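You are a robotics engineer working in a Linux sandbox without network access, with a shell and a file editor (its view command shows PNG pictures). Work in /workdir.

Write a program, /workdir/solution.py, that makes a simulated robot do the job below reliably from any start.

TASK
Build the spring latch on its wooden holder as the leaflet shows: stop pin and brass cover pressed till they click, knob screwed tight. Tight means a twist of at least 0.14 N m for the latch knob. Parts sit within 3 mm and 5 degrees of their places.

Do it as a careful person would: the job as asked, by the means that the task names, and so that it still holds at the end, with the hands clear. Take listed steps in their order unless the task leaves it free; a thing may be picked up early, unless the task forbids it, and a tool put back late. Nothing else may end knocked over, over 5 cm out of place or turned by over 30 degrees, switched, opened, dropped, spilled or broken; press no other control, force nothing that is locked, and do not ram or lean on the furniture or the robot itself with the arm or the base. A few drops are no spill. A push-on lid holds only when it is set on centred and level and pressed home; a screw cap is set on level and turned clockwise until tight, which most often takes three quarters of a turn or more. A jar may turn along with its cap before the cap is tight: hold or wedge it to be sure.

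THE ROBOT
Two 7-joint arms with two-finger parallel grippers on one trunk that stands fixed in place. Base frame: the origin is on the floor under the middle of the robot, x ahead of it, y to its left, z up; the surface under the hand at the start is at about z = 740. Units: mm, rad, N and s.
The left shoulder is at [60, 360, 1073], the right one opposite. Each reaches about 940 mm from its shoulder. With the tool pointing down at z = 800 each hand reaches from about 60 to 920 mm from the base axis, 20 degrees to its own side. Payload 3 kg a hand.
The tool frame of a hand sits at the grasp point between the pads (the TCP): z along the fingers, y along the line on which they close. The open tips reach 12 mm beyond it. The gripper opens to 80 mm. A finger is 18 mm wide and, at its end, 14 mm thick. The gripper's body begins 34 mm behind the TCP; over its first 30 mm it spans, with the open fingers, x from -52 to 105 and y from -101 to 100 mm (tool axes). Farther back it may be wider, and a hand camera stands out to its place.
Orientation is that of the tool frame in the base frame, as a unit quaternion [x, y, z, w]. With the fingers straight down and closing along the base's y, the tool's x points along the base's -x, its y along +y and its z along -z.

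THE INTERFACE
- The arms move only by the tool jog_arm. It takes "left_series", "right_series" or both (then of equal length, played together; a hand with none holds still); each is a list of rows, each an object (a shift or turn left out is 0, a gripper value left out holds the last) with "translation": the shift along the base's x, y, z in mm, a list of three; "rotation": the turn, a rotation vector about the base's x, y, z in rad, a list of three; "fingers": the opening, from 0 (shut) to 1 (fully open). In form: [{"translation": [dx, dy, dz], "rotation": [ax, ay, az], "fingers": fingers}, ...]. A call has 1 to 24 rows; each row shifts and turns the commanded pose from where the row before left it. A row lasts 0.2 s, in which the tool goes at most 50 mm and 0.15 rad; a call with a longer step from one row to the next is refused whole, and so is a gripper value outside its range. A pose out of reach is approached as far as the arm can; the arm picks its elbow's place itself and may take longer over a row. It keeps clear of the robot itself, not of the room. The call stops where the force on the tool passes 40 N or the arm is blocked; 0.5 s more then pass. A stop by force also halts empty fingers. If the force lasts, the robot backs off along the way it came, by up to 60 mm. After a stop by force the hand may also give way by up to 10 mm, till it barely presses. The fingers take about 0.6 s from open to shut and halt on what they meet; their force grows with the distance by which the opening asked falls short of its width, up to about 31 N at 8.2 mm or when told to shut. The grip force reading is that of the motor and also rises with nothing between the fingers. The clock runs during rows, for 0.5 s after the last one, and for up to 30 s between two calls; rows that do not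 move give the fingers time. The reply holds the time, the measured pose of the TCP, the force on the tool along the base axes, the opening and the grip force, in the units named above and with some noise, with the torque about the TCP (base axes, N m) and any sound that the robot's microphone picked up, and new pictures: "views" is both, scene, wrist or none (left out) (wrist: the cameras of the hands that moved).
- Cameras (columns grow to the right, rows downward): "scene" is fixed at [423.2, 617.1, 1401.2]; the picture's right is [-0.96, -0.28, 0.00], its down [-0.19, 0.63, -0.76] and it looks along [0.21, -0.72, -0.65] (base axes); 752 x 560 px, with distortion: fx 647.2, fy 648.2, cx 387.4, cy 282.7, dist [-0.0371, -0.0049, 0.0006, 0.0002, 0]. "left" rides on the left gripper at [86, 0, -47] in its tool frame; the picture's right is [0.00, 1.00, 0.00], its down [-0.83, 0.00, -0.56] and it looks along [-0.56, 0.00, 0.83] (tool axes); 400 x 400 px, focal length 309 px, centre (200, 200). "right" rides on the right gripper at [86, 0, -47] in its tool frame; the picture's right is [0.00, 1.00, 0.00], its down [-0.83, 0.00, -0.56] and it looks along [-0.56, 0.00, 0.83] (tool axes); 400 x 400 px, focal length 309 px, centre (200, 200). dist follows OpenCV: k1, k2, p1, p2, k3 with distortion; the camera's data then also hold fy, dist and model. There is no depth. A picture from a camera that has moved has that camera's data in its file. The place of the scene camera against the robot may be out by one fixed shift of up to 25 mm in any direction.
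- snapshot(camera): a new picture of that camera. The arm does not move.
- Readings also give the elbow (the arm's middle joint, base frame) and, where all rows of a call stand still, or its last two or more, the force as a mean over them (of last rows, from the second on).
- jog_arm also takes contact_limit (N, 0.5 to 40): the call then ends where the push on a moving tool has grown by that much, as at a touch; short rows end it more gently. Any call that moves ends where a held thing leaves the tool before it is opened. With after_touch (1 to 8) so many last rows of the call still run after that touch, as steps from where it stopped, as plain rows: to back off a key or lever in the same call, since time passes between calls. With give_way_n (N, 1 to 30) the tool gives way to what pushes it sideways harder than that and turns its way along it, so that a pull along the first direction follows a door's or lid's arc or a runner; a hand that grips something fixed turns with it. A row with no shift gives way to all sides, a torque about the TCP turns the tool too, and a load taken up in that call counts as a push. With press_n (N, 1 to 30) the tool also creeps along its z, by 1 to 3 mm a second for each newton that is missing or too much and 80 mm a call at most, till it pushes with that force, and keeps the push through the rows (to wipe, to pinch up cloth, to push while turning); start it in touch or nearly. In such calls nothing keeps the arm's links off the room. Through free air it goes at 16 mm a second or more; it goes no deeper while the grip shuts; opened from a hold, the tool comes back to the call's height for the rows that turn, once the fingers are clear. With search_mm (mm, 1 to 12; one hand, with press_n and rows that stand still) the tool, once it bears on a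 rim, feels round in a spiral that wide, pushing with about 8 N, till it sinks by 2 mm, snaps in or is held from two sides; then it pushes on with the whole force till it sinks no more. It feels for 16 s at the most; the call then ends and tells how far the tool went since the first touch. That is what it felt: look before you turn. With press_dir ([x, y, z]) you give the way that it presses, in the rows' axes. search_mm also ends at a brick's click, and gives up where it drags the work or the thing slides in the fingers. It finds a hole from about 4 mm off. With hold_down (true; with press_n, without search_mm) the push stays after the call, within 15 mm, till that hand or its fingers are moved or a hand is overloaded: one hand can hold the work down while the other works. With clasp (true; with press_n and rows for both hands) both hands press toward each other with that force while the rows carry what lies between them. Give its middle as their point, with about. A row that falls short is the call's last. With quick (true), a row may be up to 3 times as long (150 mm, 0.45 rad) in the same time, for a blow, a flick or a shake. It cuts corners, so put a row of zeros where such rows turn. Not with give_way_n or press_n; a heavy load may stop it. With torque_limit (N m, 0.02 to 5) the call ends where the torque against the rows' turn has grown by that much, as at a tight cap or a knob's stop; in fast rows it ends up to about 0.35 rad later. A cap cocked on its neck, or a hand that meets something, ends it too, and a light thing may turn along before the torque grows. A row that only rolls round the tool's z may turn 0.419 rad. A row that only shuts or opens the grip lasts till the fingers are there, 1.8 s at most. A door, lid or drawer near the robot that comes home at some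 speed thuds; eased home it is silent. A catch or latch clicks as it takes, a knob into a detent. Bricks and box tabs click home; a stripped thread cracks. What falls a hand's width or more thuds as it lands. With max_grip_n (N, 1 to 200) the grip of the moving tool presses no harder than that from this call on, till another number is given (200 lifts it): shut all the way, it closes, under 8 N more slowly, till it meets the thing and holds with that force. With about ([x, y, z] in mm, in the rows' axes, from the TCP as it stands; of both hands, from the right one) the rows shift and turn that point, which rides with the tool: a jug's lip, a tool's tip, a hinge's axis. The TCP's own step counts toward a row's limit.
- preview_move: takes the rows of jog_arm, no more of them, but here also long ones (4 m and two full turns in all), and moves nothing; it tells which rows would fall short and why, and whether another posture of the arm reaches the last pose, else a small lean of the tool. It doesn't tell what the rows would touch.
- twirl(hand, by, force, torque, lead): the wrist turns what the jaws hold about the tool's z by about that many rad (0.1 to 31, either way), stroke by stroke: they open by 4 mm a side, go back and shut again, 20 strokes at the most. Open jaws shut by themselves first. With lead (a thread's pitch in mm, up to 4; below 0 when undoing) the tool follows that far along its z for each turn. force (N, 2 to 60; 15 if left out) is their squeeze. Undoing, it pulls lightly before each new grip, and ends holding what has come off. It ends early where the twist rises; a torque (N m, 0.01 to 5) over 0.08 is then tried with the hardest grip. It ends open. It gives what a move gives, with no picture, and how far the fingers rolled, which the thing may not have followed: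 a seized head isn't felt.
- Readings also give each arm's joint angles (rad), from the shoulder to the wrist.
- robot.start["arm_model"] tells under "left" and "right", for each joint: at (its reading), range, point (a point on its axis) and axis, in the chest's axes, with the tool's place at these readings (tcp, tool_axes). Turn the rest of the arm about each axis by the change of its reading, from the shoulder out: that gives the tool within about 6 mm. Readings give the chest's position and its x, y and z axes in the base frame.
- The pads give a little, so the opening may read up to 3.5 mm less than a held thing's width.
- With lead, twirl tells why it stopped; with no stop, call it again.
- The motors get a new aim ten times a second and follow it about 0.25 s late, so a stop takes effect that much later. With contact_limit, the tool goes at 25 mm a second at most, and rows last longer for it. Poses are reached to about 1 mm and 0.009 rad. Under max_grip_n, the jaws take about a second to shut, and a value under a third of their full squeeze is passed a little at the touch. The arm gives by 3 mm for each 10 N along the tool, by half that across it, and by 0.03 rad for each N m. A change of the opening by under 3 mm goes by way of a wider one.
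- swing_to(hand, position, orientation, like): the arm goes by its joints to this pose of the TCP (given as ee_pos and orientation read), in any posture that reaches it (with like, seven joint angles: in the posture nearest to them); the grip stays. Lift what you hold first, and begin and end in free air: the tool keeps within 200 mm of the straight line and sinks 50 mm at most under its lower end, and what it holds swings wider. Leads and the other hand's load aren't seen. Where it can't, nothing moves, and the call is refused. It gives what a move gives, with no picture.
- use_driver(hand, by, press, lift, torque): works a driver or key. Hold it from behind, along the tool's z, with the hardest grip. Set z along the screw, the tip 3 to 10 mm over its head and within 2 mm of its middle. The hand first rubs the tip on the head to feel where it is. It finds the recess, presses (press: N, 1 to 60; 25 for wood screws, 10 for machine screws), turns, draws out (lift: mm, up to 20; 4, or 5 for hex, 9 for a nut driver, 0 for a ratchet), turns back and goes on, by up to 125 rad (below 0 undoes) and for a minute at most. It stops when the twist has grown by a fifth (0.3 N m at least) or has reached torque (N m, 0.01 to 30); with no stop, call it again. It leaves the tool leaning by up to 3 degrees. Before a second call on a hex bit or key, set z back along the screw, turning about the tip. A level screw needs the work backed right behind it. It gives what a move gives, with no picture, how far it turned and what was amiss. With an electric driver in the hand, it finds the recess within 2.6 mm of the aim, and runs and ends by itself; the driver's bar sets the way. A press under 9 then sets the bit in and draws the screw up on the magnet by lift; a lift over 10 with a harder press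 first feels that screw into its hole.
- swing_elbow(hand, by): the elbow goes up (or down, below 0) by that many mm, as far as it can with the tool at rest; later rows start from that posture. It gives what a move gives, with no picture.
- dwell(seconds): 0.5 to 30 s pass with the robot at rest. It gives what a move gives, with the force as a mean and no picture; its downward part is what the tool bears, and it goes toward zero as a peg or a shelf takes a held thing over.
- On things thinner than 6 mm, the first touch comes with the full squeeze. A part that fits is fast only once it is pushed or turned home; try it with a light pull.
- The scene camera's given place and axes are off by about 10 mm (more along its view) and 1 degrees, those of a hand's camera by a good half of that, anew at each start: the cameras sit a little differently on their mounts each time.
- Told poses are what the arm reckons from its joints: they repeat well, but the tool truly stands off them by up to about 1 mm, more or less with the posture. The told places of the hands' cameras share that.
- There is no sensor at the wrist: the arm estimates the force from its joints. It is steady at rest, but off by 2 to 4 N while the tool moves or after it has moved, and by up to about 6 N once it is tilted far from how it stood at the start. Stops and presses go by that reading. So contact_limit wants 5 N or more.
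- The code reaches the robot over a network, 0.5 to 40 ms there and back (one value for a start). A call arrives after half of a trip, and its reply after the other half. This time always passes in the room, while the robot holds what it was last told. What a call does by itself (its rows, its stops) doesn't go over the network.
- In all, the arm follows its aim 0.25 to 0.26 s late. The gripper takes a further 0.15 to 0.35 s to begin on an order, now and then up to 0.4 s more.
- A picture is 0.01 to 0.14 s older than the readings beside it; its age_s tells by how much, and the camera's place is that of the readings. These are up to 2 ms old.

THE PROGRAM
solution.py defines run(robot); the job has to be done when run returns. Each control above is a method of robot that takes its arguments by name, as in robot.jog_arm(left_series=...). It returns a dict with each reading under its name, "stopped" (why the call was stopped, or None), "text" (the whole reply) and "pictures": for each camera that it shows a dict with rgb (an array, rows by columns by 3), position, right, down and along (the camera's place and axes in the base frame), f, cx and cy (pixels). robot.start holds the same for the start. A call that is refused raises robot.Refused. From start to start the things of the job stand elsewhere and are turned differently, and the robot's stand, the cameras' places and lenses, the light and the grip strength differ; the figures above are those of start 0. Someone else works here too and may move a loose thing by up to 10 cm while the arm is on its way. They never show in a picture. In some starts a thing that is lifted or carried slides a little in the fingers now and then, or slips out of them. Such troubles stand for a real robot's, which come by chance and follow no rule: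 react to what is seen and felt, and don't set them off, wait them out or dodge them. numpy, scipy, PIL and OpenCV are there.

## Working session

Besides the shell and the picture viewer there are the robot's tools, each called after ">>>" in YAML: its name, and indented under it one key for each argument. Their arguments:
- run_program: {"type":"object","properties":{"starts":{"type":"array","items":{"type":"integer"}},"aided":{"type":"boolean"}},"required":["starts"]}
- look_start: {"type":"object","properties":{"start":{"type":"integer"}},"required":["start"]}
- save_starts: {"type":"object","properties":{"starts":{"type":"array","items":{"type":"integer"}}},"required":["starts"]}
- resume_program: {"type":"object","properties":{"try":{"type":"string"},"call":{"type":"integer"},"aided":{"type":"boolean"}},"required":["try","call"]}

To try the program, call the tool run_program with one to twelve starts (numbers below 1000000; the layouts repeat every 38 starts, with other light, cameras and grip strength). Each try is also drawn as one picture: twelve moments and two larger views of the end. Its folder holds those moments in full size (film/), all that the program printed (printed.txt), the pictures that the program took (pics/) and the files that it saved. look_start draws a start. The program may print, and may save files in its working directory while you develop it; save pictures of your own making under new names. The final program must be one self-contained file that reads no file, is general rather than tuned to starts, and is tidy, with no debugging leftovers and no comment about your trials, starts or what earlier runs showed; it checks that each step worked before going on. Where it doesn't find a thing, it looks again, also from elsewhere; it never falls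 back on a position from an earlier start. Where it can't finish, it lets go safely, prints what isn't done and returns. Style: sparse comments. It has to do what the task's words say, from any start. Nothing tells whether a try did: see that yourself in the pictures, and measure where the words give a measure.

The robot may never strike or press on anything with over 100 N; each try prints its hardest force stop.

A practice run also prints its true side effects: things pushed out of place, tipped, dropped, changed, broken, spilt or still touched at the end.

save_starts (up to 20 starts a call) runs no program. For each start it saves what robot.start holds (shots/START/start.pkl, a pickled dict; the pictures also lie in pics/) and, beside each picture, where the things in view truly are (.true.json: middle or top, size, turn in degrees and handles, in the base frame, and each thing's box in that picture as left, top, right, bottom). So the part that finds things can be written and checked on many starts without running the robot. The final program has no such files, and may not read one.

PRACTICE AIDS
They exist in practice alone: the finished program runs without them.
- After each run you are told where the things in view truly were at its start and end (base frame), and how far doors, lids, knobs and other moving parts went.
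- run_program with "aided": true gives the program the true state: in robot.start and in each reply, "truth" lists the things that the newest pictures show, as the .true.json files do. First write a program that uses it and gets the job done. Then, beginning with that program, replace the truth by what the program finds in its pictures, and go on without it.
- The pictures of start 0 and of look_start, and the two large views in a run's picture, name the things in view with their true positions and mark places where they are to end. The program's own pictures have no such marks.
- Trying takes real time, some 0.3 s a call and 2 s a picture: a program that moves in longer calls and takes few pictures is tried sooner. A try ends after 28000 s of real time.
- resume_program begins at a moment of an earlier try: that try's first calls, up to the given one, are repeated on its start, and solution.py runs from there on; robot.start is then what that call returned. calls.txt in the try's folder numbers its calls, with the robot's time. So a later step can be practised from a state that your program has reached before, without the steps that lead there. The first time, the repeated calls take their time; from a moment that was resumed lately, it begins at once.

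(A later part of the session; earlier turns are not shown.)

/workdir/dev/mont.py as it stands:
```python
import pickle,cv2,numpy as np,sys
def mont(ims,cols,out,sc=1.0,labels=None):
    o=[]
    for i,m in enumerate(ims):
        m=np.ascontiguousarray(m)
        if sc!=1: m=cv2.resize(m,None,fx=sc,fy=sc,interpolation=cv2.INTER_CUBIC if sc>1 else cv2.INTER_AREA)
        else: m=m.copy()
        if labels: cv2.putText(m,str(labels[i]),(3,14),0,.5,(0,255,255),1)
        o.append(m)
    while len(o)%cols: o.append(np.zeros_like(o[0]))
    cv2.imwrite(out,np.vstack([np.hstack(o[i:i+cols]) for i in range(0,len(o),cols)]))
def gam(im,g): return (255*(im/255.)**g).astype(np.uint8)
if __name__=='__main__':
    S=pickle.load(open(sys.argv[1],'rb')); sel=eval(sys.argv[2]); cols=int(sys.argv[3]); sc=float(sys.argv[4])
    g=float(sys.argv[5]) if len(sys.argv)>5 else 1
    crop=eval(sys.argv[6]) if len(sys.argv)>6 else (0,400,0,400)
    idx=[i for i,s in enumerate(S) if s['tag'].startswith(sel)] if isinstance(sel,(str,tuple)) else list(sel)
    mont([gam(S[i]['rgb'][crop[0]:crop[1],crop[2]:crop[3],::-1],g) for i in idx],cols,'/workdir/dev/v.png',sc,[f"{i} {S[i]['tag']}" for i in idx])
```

```bash
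cd /workdir && cat src/d_arm.py src/e_plan.py; cat dev/lib.py; cat dev/lay.txt | head -60
```

```text
# ---------------------------------------------------------------- moving

STILL = {"translation": [0, 0, 0]}


class Setback(Exception):
    """A step went wrong in a way that a new look and another try may mend."""


class Stuck(Exception):
    """The job can't be finished."""


def lean_of(T):
    """The turn (degrees) that takes straight down onto the tool's z."""
    return unit(np.cross((0, 0, -1), T[:3, 2])) * np.degrees(np.arccos(np.clip(-T[2, 2], -1, 1)))


def rows_between(poses):
    return [{"translation": (b[:3, 3] - a[:3, 3]).tolist(), "rotation": np.radians(rotvec(b @ inv(a))).tolist()}
            for a, b in zip(poses, poses[1:])]


def divide(poses, mm, degrees):
    """The same way in steps that are no longer than this."""
    steps = [poses[0]]
    for a, b in zip(poses, poses[1:]):
        shift, rotation = b[:3, 3] - a[:3, 3], rotvec(b @ inv(a))
        n = max(1, int(np.ceil(max(norm(shift) / mm, norm(rotation) / degrees))))
        steps += [move(*shift * k / n) @ about(a[:3, 3], turn(*rotation * k / n)) @ a for k in range(1, n + 1)]
    return steps


class Arm:
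    def __init__(self, robot, side, readings):
        self.robot, self.side, self.readings = robot, side, readings
        self.sign = 1 if side == "left" else -1
        self.shoulder = np.add(robot.start["chest position"], robot.start["arm_model"][side]["point"][0])
        self.camera = Camera()
        self.load = self.in_hand = self.grip_width = None

    @property
    def pose(self):
        T = move(*self.readings[self.side + "_ee_pos"])
        T[:3, :3] = Rotation.from_quat(self.readings[self.side + "_orientation"]).as_matrix()
        return T

    @property
    def width(self):
        return self.readings[self.side + "_width"]

    @property
    def force(self):
        return np.array(self.readings[self.side + "_force"])

    def wrist(self, T):
        """For tool poses: about where the wrist's middle is, and the last joint's angle in degrees."""
        z = T[..., :3, 2]
        inward = unit((self.shoulder - T[..., :3, 3]) * (1, 1, 0))
        inward = unit(inward - z * (inward * z).sum(-1, keepdims=True))
        across = np.cross(z, inward)
        offset = unit(inward + 0.8 * across * across[..., 2:])
        angle = -self.sign * np.degrees(np.arctan2((np.cross(offset, T[..., :3, 0]) * z).sum(-1), (offset * T[..., :3, 0]).sum(-1)))
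        return T[..., :3, 3] - 207 * z + 88 * offset, wrap(angle + 45) - 45

    def strain(self, T):
        """How awkward tool poses are for this arm; infinite where they are out of reach."""
        wrist, angle = self.wrist(T)
        span = norm(wrist - self.shoulder, axis=-1)
        lean = np.degrees(np.arccos(np.clip(-T[..., 2, 2], -1, 1)))
        cost = lean / 15 + abs(angle + 20) / 300 + 1.5 * ramp(span, 680, 714) + span / 1000 + ramp(abs(angle + 45), 135, 160)
        return np.where((span < 714) & (abs(angle + 45) < 160) & (lean < 54), cost, np.inf)

    def heading(self, T, angle):
        """The tool's yaw, with as many full turns as suit that angle of the last joint."""
        yaw = yaw_of(turn(*-lean_of(T)) @ T @ DOWN)
        near = np.degrees(np.arctan2(*(T[:3, 3] - self.shoulder)[1::-1])) + self.sign * angle
        return near + wrap(yaw - near)

    def sweep(self, a, b):
        """Poses from a to b that turn the wrist the way round that its last joint allows."""
        ends = np.array([np.r_[T[:3, 3], lean_of(T), self.heading(T, self.wrist(T)[1])] for T in (a, b)])
        change = ends[1] - ends[0]
        n = 1 + int(max(norm(change[:3]) / 130, norm(change[3:6]) / 25, abs(change[6]) / 40))
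        return [move(*s[:3]) @ turn(*s[3:6]) @ turn(z=s[6]) @ DOWN for s in np.linspace(*ends, n + 1)]

    def reaches(self, poses):
        poses = [self.pose] + list(poses)
        keep = np.unique(np.linspace(0, len(poses) - 1, 25).round().astype(int))
        try:
            reply = self.robot.preview_move(**{self.side + "_series": rows_between([poses[k] for k in keep])})
        except self.robot.Refused:
            return False
        return "fall short" not in reply["text"]

    def note(self, reply):
        self.readings.update(reply)
        if self.load and self.width < self.grip_width - 3:
            self.load, lost = None, self.load
            lost.pose, lost.sure = self.pose @ self.in_hand, False
            raise Setback(f"the {lost.kind.name} slipped out of the fingers")
        return reply

    def jog(self, rows, **options):
        for k in range(0, len(rows), 24):
            reply = self.note(self.robot.jog_arm(**{self.side + "_series": rows[k:k + 24]}, **options))
            if reply["stopped"]:
                break
        return reply

    def follow(self, poses, speed=45):
        """Goes through free air, speed mm a row at most."""
        if self.load:
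            speed = min(speed, 30)
        reply = self.jog(rows_between(divide([self.pose, *poses], speed, 8)))
        if reply["stopped"]:
            raise Setback(f"the {self.side} arm was stopped on its way")
        if norm(self.pose[:3, 3] - poses[-1][:3, 3]) > 4:
            self.jog(rows_between(divide([self.pose, poses[-1]], speed, 8)))

    def settle(self, target, within=0.25):
        for _ in range(5):
            if norm(self.pose[:2, 3] - target[:2, 3]) < within and norm(rotvec(target @ inv(self.pose))) < 0.5:
                break
            self.follow([target])

    def feel(self, target, speed=3, limit=7):
        """Goes slowly to the target; tells whether it met something on the way."""
        return bool(self.jog(rows_between(divide([self.pose, target], speed, 2)), contact_limit=limit)["stopped"])

    def press(self, force, rows=4, **options):
        return self.jog([STILL] * rows, press_n=force, press_dir=[0, 0, -1], **options)

    def rise(self, height, speed=20):
        self.follow([move(z=height) @ self.pose], speed)

    def open(self, width):
        self.load = None
        self.jog([{"fingers": min(width / 80, 1)}])

    def shut(self, force=60):
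        self.jog([{"fingers": 0}], max_grip_n=force)
        self.jog([STILL])

    def view(self, picture):
        tool = np.eye(4)
        tool[:3, :3] = Rotation.from_matrix(np.array([picture[k] for k in ("right", "down", "along")]).T).as_matrix()
        tool = tool @ inv(MOUNT)
        tool[:3, 3] = self.pose[:3, 3]
        return View(self.camera, picture, tool, self.width)

    def look(self):
        return self.view(self.jog([STILL], views="wrist")["pictures"][self.side])


# ---------------------------------------------------------------- planning

class Thing:
    def __init__(self, kind, pose):
        self.kind, self.shape, self.pose = kind, kind.shape, pose
        self.sure, self.placed = True, False

    @property
    def centre(self):
        return apply(self.pose, self.shape.centre)


def gap(a, pose_a, b, pose_b, enough=15.0):
    """About how far apart two shapes are, up to enough."""
    least = enough
    if norm(apply(pose_a, a.centre) - apply(pose_b, b.centre)) < a.radius + b.radius + enough:
        for one, other, T in ((a, b, inv(pose_b) @ pose_a), (b, a, inv(pose_a) @ pose_b)):
            P = apply(T, one.points)
            P = P[((P > other.corners.min(0) - enough) & (P < other.corners.max(0) + enough)).all(1)]
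            least = min(least, other.distance(P).min()) if len(P) else least
    return least


def lowest(shape, T):
    return (shape.corners @ T[..., 2, :3, None])[..., 0].min(-1) + T[..., 2, 3]


class Table:
    """What is known of the things on the table, and the ways among them."""

    def __init__(self):
        self.things, self.walls = [], []

    def obstacles(self, *apart):
        return [(t.shape, t.pose) for t in self.things if t not in apart] + self.walls

    def room(self, arm, tool, width, *apart):
        """How much the hand and wrist have to spare at this pose."""
        wrist = arm.wrist(tool)[0]
        least = wrist[2] - TABLE - 70
        for shape, pose in self.obstacles(*apart):
            least = min(least, gap(hand(width), tool, shape, pose), shape.distance(apply(inv(pose), [wrist]))[0] - 65)
        return least

    def raised(self, tool, load=None, in_hand=None):
        """The pose straight above from which the hand and its load pass over everything."""
        low = min(lowest(hand(80), tool), lowest(load.shape, tool @ in_hand) if load else np.inf)
        top = max([TABLE + 44] + [apply(t.pose, t.shape.corners)[:, 2].max() for t in self.things if t is not load])
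        return move(z=max(0, top + 10 - low)) @ tool

    def route(self, arm, start, end, load=None, in_hand=None):
        """Poses up from start, over the things and down to end; None if the leaflet is in every way."""
        a, b = self.raised(start, load, in_hand), self.raised(end, load, in_hand)
        for pull in (0, 60, 140):
            c, d = (move(*unit((arm.shoulder - T[:3, 3]) * (1, 1, 0)) * pull) @ T for T in (a, b))
            poses = [self.raised(T, load, in_hand) for T in [a] * bool(pull) + arm.sweep(c, d) + [b] * bool(pull)]
            between = divide(poses, 40, 12)[1:-1]
            if all(gap(shape, T @ offset, *wall) > 4 for T in between for wall in self.walls
                   for shape, offset in [(hand(50), np.eye(4))] + ([(load.shape, in_hand)] if load else [])):
                return poses + [end]
        return None

    def stands(self, arm, thing, pose, grip, width, way=(), taking=True):
        """Tool poses for this grip on the thing at that pose as (cost, tool, opening), the best first."""
        tools = pose @ np.array(thing.kind.twins) @ grip
        cost = arm.strain(tools)
        for offset in way:
            cost = np.maximum(cost, arm.strain(offset @ tools))
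        floor = lowest(hand(width + 8), tools) - TABLE
        cost[(floor < 0.6) | (abs(tools[:, 2, 1]) > (0.55 if thing.kind is SPRING else 0.1))] = np.inf
        found = []
        for k in np.argsort(cost)[:np.isfinite(cost).sum()]:
            if len(found) > 2 and cost[k] > found[0][0] + 0.5:
                break
            for extra in (12, 6) if taking else (6,):
                room = min(self.room(arm, offset @ tools[k], width + extra, thing) for offset in (np.eye(4), *way))
                if room > (2.5 if extra > 6 else 0.4):
                    found.append((cost[k] + (extra < 12 and taking) + ramp(room, 4, 0), tools[k], width + extra))
                    break
            found.sort(key=lambda f: f[0])
        return found

    def plans(self, arms, thing, pose, goal, way=(), upright=False, slack=0.7):
        """Ways to take the thing at pose and set it down at goal: (cost, arm, take, opening, leave, grip, width)."""
        options, twins = [], np.array(thing.kind.twins)
        for arm, (cost, grip, width) in itertools.product(arms, thing.kind.grips):
            if not upright or -grip[2, 2] > 0.999:
                options.append((cost + arm.strain(pose @ twins @ grip).min() + arm.strain(goal @ twins @ grip).min(), cost, arm, grip, width))
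        found = []
        for bound, cost, arm, grip, width in sorted(options, key=lambda o: o[0]):
            if not np.isfinite(bound) or found and bound > min(f[0] for f in found) + slack:
                break
            takes = self.stands(arm, thing, pose, grip, width)
            leaves = self.stands(arm, thing, goal, grip, width, way, False) if takes else []
            found += [(cost + a + b, arm, take, opening, leave, grip, width)
                      for (a, take, opening), (b, leave, _) in itertools.product(takes[:3], leaves[:3])]
        return sorted(found, key=lambda f: f[0])

    def spots(self, thing, rest, keep_out):
        """Free poses for the thing on the table, those with room round them and near the middle first."""
        found = []
        for x, y in itertools.product(np.arange(self.low[0], self.high[0], 25), np.arange(self.low[1], self.high[1], 25)):
            for yaw in range(0, 360, 45):
                pose = move(x, y, TABLE) @ turn(z=yaw) @ rest
                corners = apply(pose, thing.shape.corners)[:, :2]
                if any(thing.kind.alike(rest, turn(z=a) @ rest) for a in range(45, yaw + 1, 45)):
                    break
                if (corners > self.low + 10).all() and (corners < self.high - 10).all():
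                    room = min(gap(thing.shape, pose, *o, 45) for o in self.obstacles(thing) + keep_out)
                    if room > 12:
                        found.append((norm([x - 580, y]) / 150 + norm((x, y) - thing.centre[:2]) / 600 - room / 20, pose))
        return [pose for _, pose in sorted(found, key=lambda f: f[0])]
import sys,pickle,glob,time
sys.path.insert(0,'/workdir/dev')
from mont import mont,gam
exec(''.join(open(f).read() for f in sorted(glob.glob('/workdir/src/*.py'))))
np.set_printoptions(suppress=True,precision=2,linewidth=200)
def tool_of(p):
    T=np.eye(4); T[:3,:3]=Rotation.from_matrix(np.array([p['right'],p['down'],p['along']]).T).as_matrix(); T=T@inv(MOUNT); T[:3,3]=p['tcp']; return T
def load(path):
    S=pickle.load(open(path,'rb')); cams={'left':Camera(),'right':Camera()}; V=[]
    for p in S:
        if p['hand']=='scene': continue
        v=View(cams[p['hand']],p,tool_of(p),p['width']); v.p=p; v.hand=p['hand']; V.append(v)
    return cams,V
def draw(v,items,sc=2,g=.7,crop=None):
    im=cv2.resize(gam(np.clip(v.rgb,0,255)[:,:,::-1],g),None,fx=sc,fy=sc,interpolation=cv2.INTER_CUBIC)
    for it in items:
        sh,T=it[:2]; C=inv(v.pose)@T; idx,_=sh.seen(inv(C)[:3,3]); P=apply(C,sh.points[idx])
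        for u in v.pixels(P[P[:,2]>5]): cv2.circle(im,tuple(np.round(((u+.5)*sc-.5)*16).astype(int).tolist()),9,it[2] if len(it)>2 else (0,0,255),-1,cv2.LINE_AA,4)
    return im if crop is None else im[int(crop[0]*sc):int(crop[1]*sc),int(crop[2]*sc):int(crop[3]*sc)]
def mt(c):
    o=inv(MOUNT)@c.mount; return np.r_[o[:3,3],rotvec(o)]
import json
KIND={'latch plate':PLATE,'nylon guide':GUIDE,'coil spring':SPRING,'latch bar':BAR,'brass cover':COVER,'latch knob':KNOB,'stop pin':PIN,'knob board':BOARD}
def truth_of(V,s=None):
    out={}
    ts=[t for v in V for t in (v.p.get('truth') or [])]
    for t in ts: out[(t['name'],round(t['centre'][0]/8),round(t['centre'][1]/8))]=t
    L=[]
    for t in out.values():
        if not any(t['name']==u['name'] and norm(np.subtract(t['centre'],u['centre']))<10 for u in L): L.append(t)
    return L
def true_pose(t):
    k=KIND[t['name']]; return move(t['centre'][0],t['centre'][1],740)@turn(z=t['yaw'])@k.rests[0]
def survey(s):
    f=f'/workdir/dev/cal{s}.pkl'; import os
    cams,V=load(sorted(glob.glob(f'/workdir/runs/0[01]?_start{s}/shots.pkl'))[0] if s<12 else glob.glob(f'/workdir/surveys/*_start{s}/shots.pkl')[0])
    if os.path.exists(f):
        for h,m in pickle.load(open(f,'rb')).items(): cams[h].mount=m
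    else:
        for h in cams: find_mount(cams[h],[v for v in V if v.hand==h])
        pickle.dump({h:c.mount for h,c in cams.items()},open(f,'wb'))
    for h in cams: find_grey(cams[h],[v for v in V if v.hand==h])
    return cams,V
0 scene [ 423.2  617.1 1401.2] L [597.7, 182.5, 1068.9] R [524.7, -242.9, 1074.3] [-0.1, 0.1, 1073.0]
     latch plate [791.0, 122.0, 749.0] [110.0, 70.0, 19.0] 50.0 0 [740.0, 759.0]
     nylon guide [746.0, 233.0, 753.0] [12.0, 26.0, 26.0] -151.0 0 [740.0, 766.0]
     nylon guide [718.0, -124.0, 753.0] [12.0, 26.0, 26.0] 13.0 0 [740.0, 766.0]
     coil spring [835.0, -35.0, 751.0] [46.0, 22.0, 22.0] 177.0 0 [740.0, 762.0]
     latch bar [605.0, -57.0, 746.0] [160.0, 12.0, 12.0] 77.0 0 [740.0, 752.0]
     brass cover [718.0, -231.0, 754.0] [100.0, 38.0, 28.0] -152.0 0 [740.0, 768.0]
     latch knob [518.0, -52.0, 760.0] [28.0, 28.0, 40.0] 59.0 0 [740.0, 780.0]
     stop pin [590.0, 84.0, 750.0] [14.0, 14.0, 20.0] -145.0 0 [740.0, 760.0]
     knob board [570.0, -215.0, 749.0] [100.0, 56.0, 18.0] -90.0 0 [740.0, 758.0]
   other ['axle bolt', 'axle washer', 'brass bush', 'nylon wheel', 'rubber buffer']
1 scene [ 405.4 -897.6 1471.7] L [573.3, 321.2, 1001.9] R [626.7, -157.3, 1001.7] [0.0, -0.1, 1072.9]
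     latch plate [784.0, 175.0, 749.0] [110.0, 70.0, 19.0] -27.0 0 [740.0, 759.0]
     nylon guide [671.0, -25.0, 753.0] [12.0, 26.0, 26.0] 85.0 0 [740.0, 766.0]
     nylon guide [561.0, -55.0, 753.0] [12.0, 26.0, 26.0] -88.0 0 [740.0, 766.0]
     coil spring [655.0, 92.0, 751.0] [46.0, 22.0, 22.0] 180.0 0 [740.0, 762.0]
     latch bar [635.0, 207.0, 746.0] [160.0, 12.0, 12.0] -96.0 0 [740.0, 752.0]
     brass cover [735.0, -96.0, 754.0] [100.0, 38.0, 28.0] -151.0 0 [740.0, 768.0]
     latch knob [823.0, -90.0, 760.0] [28.0, 28.0, 40.0] -79.0 0 [740.0, 780.0]
     stop pin [540.0, -187.0, 750.0] [14.0, 14.0, 20.0] 12.0 0 [740.0, 760.0]
     knob board [620.0, -165.0, 749.0] [100.0, 56.0, 18.0] -90.0 0 [740.0, 758.0]
   other ['axle washer', 'brass bush', 'nylon wheel', 'rubber buffer']
2 scene [ 390.2 -170.4 1649.5] L [475.8, 353.9, 1018.6] R [637.3, -219.9, 1034.9] [0.1, -0.1, 1073.0]
     latch plate [662.0, 231.0, 749.0] [110.0, 70.0, 19.0] -63.0 0 [740.0, 759.0]
     nylon guide [542.0, 81.0, 753.0] [12.0, 26.0, 26.0] -19.0 0 [740.0, 766.0]
     nylon guide [553.0, 149.0, 753.0] [12.0, 26.0, 26.0] 76.0 0 [740.0, 766.0]
     coil spring [502.0, 244.0, 751.0] [46.0, 22.0, 22.0] -20.0 0 [740.0, 762.0]
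     latch bar [614.0, -54.0, 746.0] [160.0, 12.0, 12.0] 163.0 0 [740.0, 752.0]
     brass cover [755.0, -56.0, 754.0] [100.0, 38.0, 28.0] 93.0 0 [740.0, 768.0]
     latch knob [751.0, 112.0, 760.0] [28.0, 28.0, 40.0] -63.0 0 [740.0, 780.0]
     stop pin [460.0, -22.0, 750.0] [14.0, 14.0, 20.0] -117.0 0 [740.0, 760.0]
     knob board [520.0, -165.0, 749.0] [100.0, 56.0, 18.0] -90.0 0 [740.0, 758.0]
   other ['axle washer', 'brass bush', 'nylon wheel', 'rubber buffer']
3 scene [ 178.4 -544.6 1419.4] L [489.8, 270.0, 1063.7] R [650.2, -245.7, 1078.8] [0.2, -0.0, 1073.1]
     latch plate [706.0, 158.0, 749.0] [110.0, 70.0, 19.0] -106.0 0 [740.0, 759.0]
     nylon guide [574.0, 128.0, 753.0] [12.0, 26.0, 26.0] 89.0 0 [740.0, 766.0]
     nylon guide [535.0, 61.0, 753.0] [12.0, 26.0, 26.0] 79.0 0 [740.0, 766.0]
     coil spring [766.0, 277.0, 751.0] [46.0, 22.0, 22.0] 160.0 0 [740.0, 762.0]
     latch bar [472.0, 172.0, 746.0] [160.0, 12.0, 12.0] -90.0 0 [740.0, 752.0]
     brass cover [489.0, 15.0, 754.0] [100.0, 38.0, 28.0] -4.0 0 [740.0, 768.0]
     latch knob [715.0, -82.0, 760.0] [28.0, 28.0, 40.0] -170.0 0 [740.0, 780.0]
     stop pin [507.0, 142.0, 750.0] [14.0, 14.0, 20.0] 46.0 0 [740.0, 760.0]
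     knob board [520.0, -215.0, 749.0] [100.0, 56.0, 18.0] -90.0 0 [740.0, 758.0]
   other ['axle washer', 'brass bush', 'nylon wheel', 'rubber buffer']
4 scene [ 314.7 1047.4 1548.1] L [564.6, 403.6, 1052.2] R [562.5, -148.7, 1010.3] [0.0, 0.0, 1073.0]
     latch plate [791.0, 327.0, 749.0] [110.0, 70.0, 19.0] -76.0 0 [740.0, 759.0]
     nylon guide [647.0, 351.0, 753.0] [12.0, 26.0, 26.0] 170.0 0 [740.0, 766.0]
     nylon guide [670.0, 210.0, 753.0] [12.0, 26.0, 26.0] 82.0 0 [740.0, 766.0]
     coil spring [857.0, -1.0, 751.0] [46.0, 22.0, 22.0] -91.0 0 [740.0, 762.0]
     latch bar [810.0, 225.0, 746.0] [160.0, 12.0, 12.0] -3.0 0 [740.0, 752.0]
     brass cover [724.0, -92.0, 754.0] [100.0, 38.0, 28.0] -120.0 0 [740.0, 768.0]
     latch knob [533.0, 23.0, 760.0] [28.0, 28.0, 40.0] -116.0 0 [740.0, 780.0]
     stop pin [589.0, 42.0, 750.0] [14.0, 14.0, 20.0] -42.0 0 [740.0, 760.0]
     knob board [620.0, -115.0, 749.0] [100.0, 56.0, 18.0] -90.0 0 [740.0, 758.0]
   other ['axle washer', 'brass bush', 'nylon wheel', 'rubber buffer']
5 scene [ 107.   775.1 1478.3] L [483.9, 36.5, 1038.1] R [507.1, -423.5, 1010.0] [-0.1, -0.2, 1073.2]
     latch plate [722.0, 49.0, 749.0] [110.0, 70.0, 19.0] -94.0 0 [740.0, 759.0]
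     nylon guide [420.0, 22.0, 753.0] [12.0, 26.0, 26.0] -137.0 0 [740.0, 766.0]
     nylon guide [424.0, -110.0, 753.0] [12.0, 26.0, 26.0] 6.0 0 [740.0, 766.0]
     coil spring [451.0, 77.0, 751.0] [46.0, 22.0, 22.0] 3.0 0 [740.0, 762.0]
```

View /workdir/start0/pics/000_scene.png

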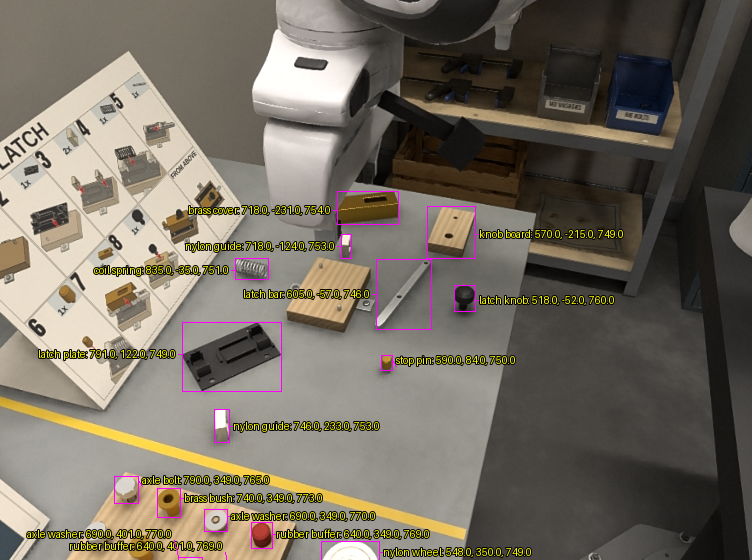

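View /workdir/dev/leaf.png

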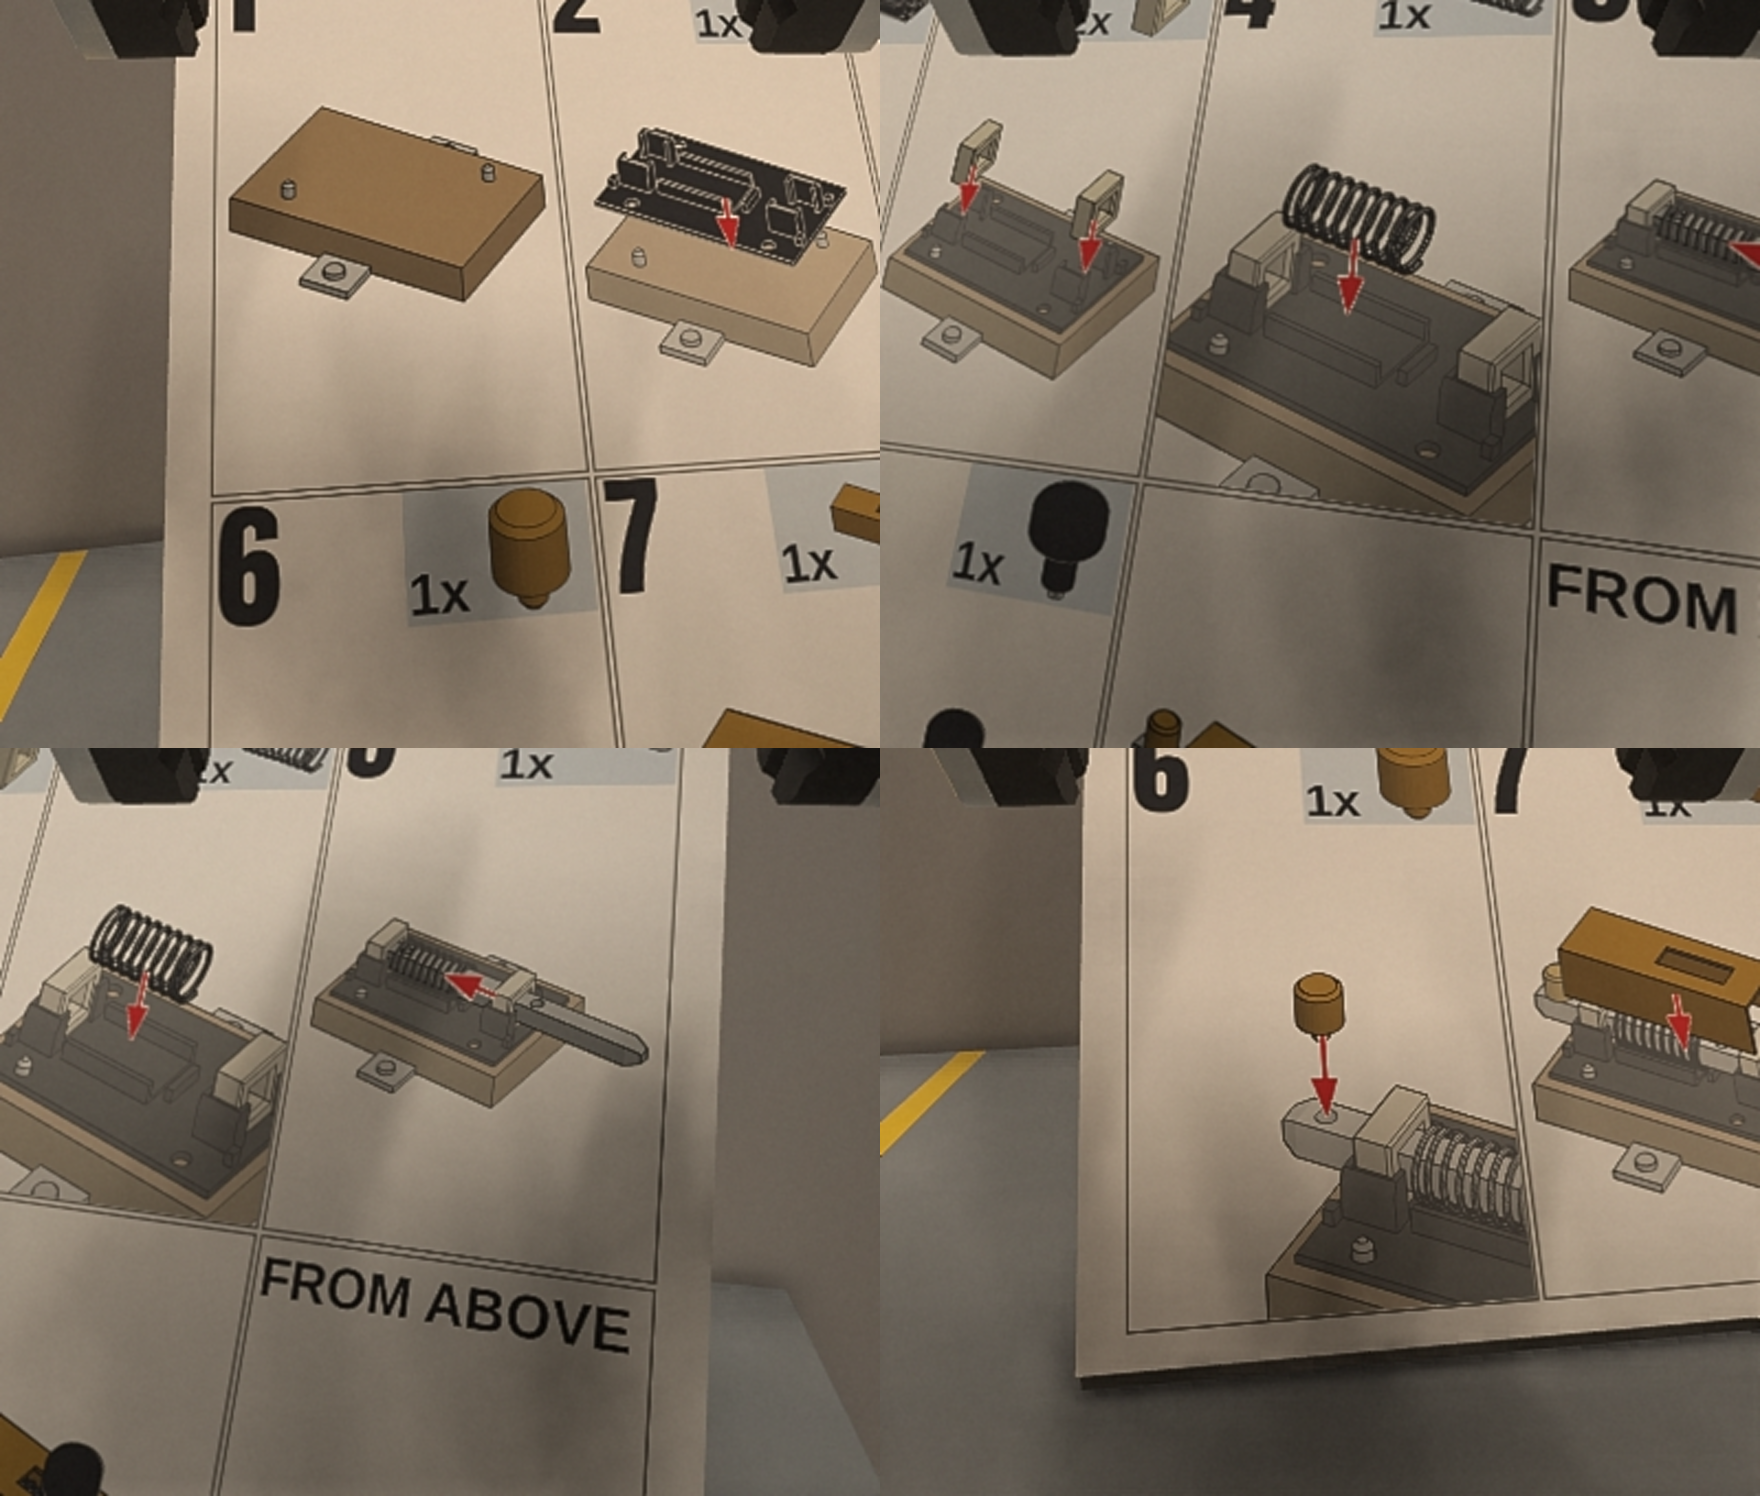

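```bash
cd /workdir && cat dev/t3.py dev/t5.py dev/mont.py dev/base2.py dev/f3.py; ls runs; ls runs/017* | head -30; cat runs/018*/calls.txt | head -20
```

```text
exec(open('/workdir/dev/lib.py').read())
ok=lambda P:(P[:,0]>340)&(P[:,0]<930)&(abs(P[:,1])<430)
for s in eval(sys.argv[1]):
    cams,V=survey(s); T=truth_of(V); t0=time.time()
    hs=look_for(HOLDER,V,ok); H=hs[0][1]
    for h in cams:
        vs=[v for v in V if v.hand==h]; ss=[v for v in vs if v.shows(apply(H,HOLDER.shape.corners)).mean()>.5]
        Hh=calibrate(cams[h],vs,ss,H)
    print(s,'holder',[round(x[0],2) for x in hs[:2]],Hh[:3,3],round(yaw_of(Hh),1),round(time.time()-t0,1))
    for n,k in KIND.items():
        t0=time.time(); f=look_for(k,V,ok); o=[]
        for sure,P in f[:4]:
            c=apply(P,k.shape.centre); tt=min(T,key=lambda t:norm(c[:2]-t['centre'][:2])); d=norm(c[:2]-tt['centre'][:2])
            if tt['name']==n and d<8: o.append(f"*{sure:.2f} d{d:.1f}"+('' if k.alike(P,true_pose(tt),6) else ' WRONGTURN'))
            else: o.append(f"{sure:.2f} {tt['name'][-7:] if d<40 else c[:2].round().astype(int)}")
        print('   ',k.name,o,round(time.time()-t0,1))
exec(open('/workdir/dev/lib.py').read())
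class Rb: start={'chest position':[0,0,1073],'arm_model':{'left':{'point':[[60,360,0]]},'right':{'point':[[60,-360,0]]}}}
arms=[Arm(Rb,s,{}) for s in ('left','right')]
for s in eval(sys.argv[1]):
    cams,V=survey(s); T=truth_of(V); tape=find_tape(V); L=find_leaflet(V,tape)
    H=look_for(HOLDER,V,lambda P:(P[:,0]>500)&(P[:,0]<850)&(abs(P[:,1])<250))[0][1]; H=H if yaw_of(H)<0 else H@FLIP
    tb=Table(); tb.walls=[(LEAFLET.shape,L)]; tb.things=[Thing(HOLDER,H)]+[Thing(KIND[t['name']],true_pose(t)) for t in T if t['name'] in KIND]
    print(s,H[:2,3].round(),round(yaw_of(H),1),apply(L,[0,96,0])[:2].round(),[t['centre'] for t in T if t['name']=='leaflet'])
    PL=H@move(z=18.2)
    for k,g in ((PLATE,move()),(GUIDE,move(-42,0,16)),(GUIDE,move(42,0,16)),(SPRING,move(-9.3,0,15.8)),(BAR,move(5.2,0,16)),(PIN,move(-62.7,0,15.6)),(COVER,move(z=3)),(KNOB,move(22.6,0,16))):
        th=next(t for t in tb.things if t.kind is k and not t.placed); t0=time.time()
        way=[move(*H[:3,0]*d) for d in (40,80,135)] if k is BAR else []
        P=tb.plans(arms,th,th.pose,PL@g,way,k is KNOB)
        if not P or P[0][0]>4.2 or time.time()-t0>2:
            print('   ',k.name,th.centre[:2],round(yaw_of(th.pose)),(round(P[0][0],1),P[0][1].side,lean_of(P[0][2])[:2].round(),P[0][3],P[0][6]) if P else None,round(time.time()-t0,1))
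        th.pose=PL@g; th.placed=True
import pickle,cv2,numpy as np,sys
def mont(ims,cols,out,sc=1.0,labels=None):
    o=[]
    for i,m in enumerate(ims):
        m=np.ascontiguousarray(m)
        if sc!=1: m=cv2.resize(m,None,fx=sc,fy=sc,interpolation=cv2.INTER_CUBIC if sc>1 else cv2.INTER_AREA)
        else: m=m.copy()
        if labels: cv2.putText(m,str(labels[i]),(3,14),0,.5,(0,255,255),1)
        o.append(m)
    while len(o)%cols: o.append(np.zeros_like(o[0]))
    cv2.imwrite(out,np.vstack([np.hstack(o[i:i+cols]) for i in range(0,len(o),cols)]))
def gam(im,g): return (255*(im/255.)**g).astype(np.uint8)
if __name__=='__main__':
    S=pickle.load(open(sys.argv[1],'rb')); sel=eval(sys.argv[2]); cols=int(sys.argv[3]); sc=float(sys.argv[4])
    g=float(sys.argv[5]) if len(sys.argv)>5 else 1
    crop=eval(sys.argv[6]) if len(sys.argv)>6 else (0,400,0,400)
    idx=[i for i,s in enumerate(S) if s['tag'].startswith(sel)] if isinstance(sel,(str,tuple)) else list(sel)
    mont([gam(S[i]['rgb'][crop[0]:crop[1],crop[2]:crop[3],::-1],g) for i in idx],cols,'/workdir/dev/v.png',sc,[f"{i} {S[i]['tag']}" for i in idx])
exec_=None
import pickle
np.set_printoptions(suppress=True,precision=2,linewidth=200)
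DOWN=turn(y=180)
def flat(x,y,z,a): return move(x,y,z)@turn(z=a)
class B:
    def __init__(s,robot):
        s.r=robot; s.o=robot.start; s.shots=[]
    def T(s,h):
        T=np.eye(4); T[:3,:3]=Rotation.from_quat(s.o[h+'_orientation']).as_matrix(); T[:3,3]=s.o[h+'_ee_pos']; return T
    def jog(s,h,rows,**k):
        s.o=s.r.jog_arm(**{h+'_series':rows},**k)
        if s.o['stopped']: print('   STOP',s.o['stopped'][:75])
        return s.o
    def go(s,h,T=None,f=None,step=45,rstep=.14,tail=0,**k):
        T0=s.T(h); T=T0 if T is None else T
        d=T[:3,3]-T0[:3,3]; w=np.radians(rotvec(T@inv(T0)))
        n=max(1,int(np.ceil(max(norm(d)/step,norm(w)/rstep))))
        row={'translation':(d/n).tolist(),'rotation':(w/n).tolist()}
        if f is not None: row['fingers']=f/80
        rows=[row]*n+[{'translation':[0,0,0]}]*tail
        while rows:
            s.jog(h,rows[:24],**k); rows=rows[24:]
            if s.o['stopped']: break
        return s.o
    def grip(s,h,f,**k): return s.jog(h,[{'fingers':f/80}],**k)
    def still(s,h,n,**k): return s.jog(h,[{'translation':[0,0,0]}]*n,**k)
    def snap(s,h,tag):
        o=s.r.snapshot(camera=h); pic=dict(o['pictures'][h]); pic['tag']=tag; pic['truth']=o.get('truth'); pic['hand']=h
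        if h!='scene': pic['tcp']=s.o[h+'_ee_pos']; pic['quat']=s.o[h+'_orientation']; pic['width']=s.o[h+'_width']; pic['q']=s.o[h+'_joint angles']
        s.shots.append(pic); pickle.dump(s.shots,open('shots.pkl','wb')); return pic
    def st(s,h,tag='',F=np.eye(4)):
        o=s.o; T=inv(F)@s.T(h); print(tag,o['clock'],T[:3,3],'z',(T[:3,2]*57.3)[:2],'yaw',round(yaw_of(T@DOWN),1),'F',F[:3,:3].T@o[h+'_force'],'T',o[h+'_wrist_torque'],'w',o[h+'_width'],o[h+'_gripper_force'],{k:v for k,v in o.items() if not k.startswith(('left','right','chest','stopped')) and k not in('text','pictures','clock','stopped','truth','arm_model')})
    def txt(s): print('   >',' | '.join(l for l in s.o['text'].split('\n') if not l.startswith(('left_','right_','chest','clock'))))
    def pick(s,h,G,w,up=80,**k):
        s.go(h,move(z=up)@G,f=w); s.go(h,move(z=10)@G); s.go(h,G,step=5,tail=1); s.snap(h,'pre'); s.grip(h,0,**k); s.st(h,'grip'); s.go(h,move(z=10)@G,step=4); s.go(h,move(z=up)@G,step=20); s.st(h,'lift'); s.snap(h,'held')
H=flat(704.9,29.5,740,-90.3); PL=H@move(z=18.2)
def tl(x,y,z,a): return flat(x,y,z,a)@DOWN
def run(robot):
    b=B(robot); L,R='left','right'
    b.go(R,tl(500,-350,950,0))
    def where(n):
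        t=[t for t in b.snap(L,'s')['truth'] if n in t['name']]; b.shots=[]
        return t[0] if t else None
    for n,P,g,w in (('cover',flat(653,-82,740,104),tl(0,0,20,180),52),('knob',flat(636,174,740,-90),tl(0,0,29,90),40)):
      out=[]
      for i in range(9):
        G=P@g
        b.go(L,move(z=80)@G,f=w); b.go(L,move(z=4)@G,step=20); b.go(L,G,step=2,tail=1)
        b.grip(L,0,max_grip_n=40)
        T=b.T(L)
        b.go(L,move(z=80)@T,step=20,tail=1); b.go(L,move(-60,0,80)@T); b.go(L,move(z=80)@T,tail=1)
        t=where(n)
        out.append((b.o['left_width'],t and (np.round(apply(inv(b.T(L)),t['centre'])).tolist(),t['tilt'])))
        if b.o['left_width']>5:
            b.go(L,move(z=15)@T,step=15);b.go(L,T,step=3,contact_limit=6)
        b.grip(L,w); b.go(L,move(z=60)@T)
        t=where(n)
        if not t or t['tilt']: break
        P=flat(t['centre'][0]-.5,t['centre'][1]-.5,740,t['yaw'] if n=='cover' else -90)
      print(n,out)
002_start1
004_start22
005_start22
006_start16
007_start16
008_start0
008_start1
008_start10
008_start11
008_start2
008_start3
008_start4
008_start5
008_start6
008_start7
008_start8
008_start9
009_start16
010_start16
011_start16
012_start16
013_start16
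014_start16
015_start54
015_start92
016_start16
016_start92
017_start54
018_start0
calls.txt
film
film.png
pics
printed.txt
shots.pkl
solution.py
1 0.1 s preview_move
2 0.1 s preview_move
3 1.4 s jog_arm
4 3.0 s jog_arm
5 5.9 s jog_arm
6 7.0 s jog_arm
7 8.5 s jog_arm
8 9.8 s jog_arm
9 10.9 s jog_arm
10 11.8 s jog_arm
11 12.8 s jog_arm
12 14.4 s jog_arm
13 15.8 s jog_arm
14 16.9 s jog_arm
15 17.9 s jog_arm
16 19.4 s jog_arm
17 21.6 s jog_arm
18 23.3 s jog_arm
19 24.4 s jog_arm
20 25.3 s jog_arm
```

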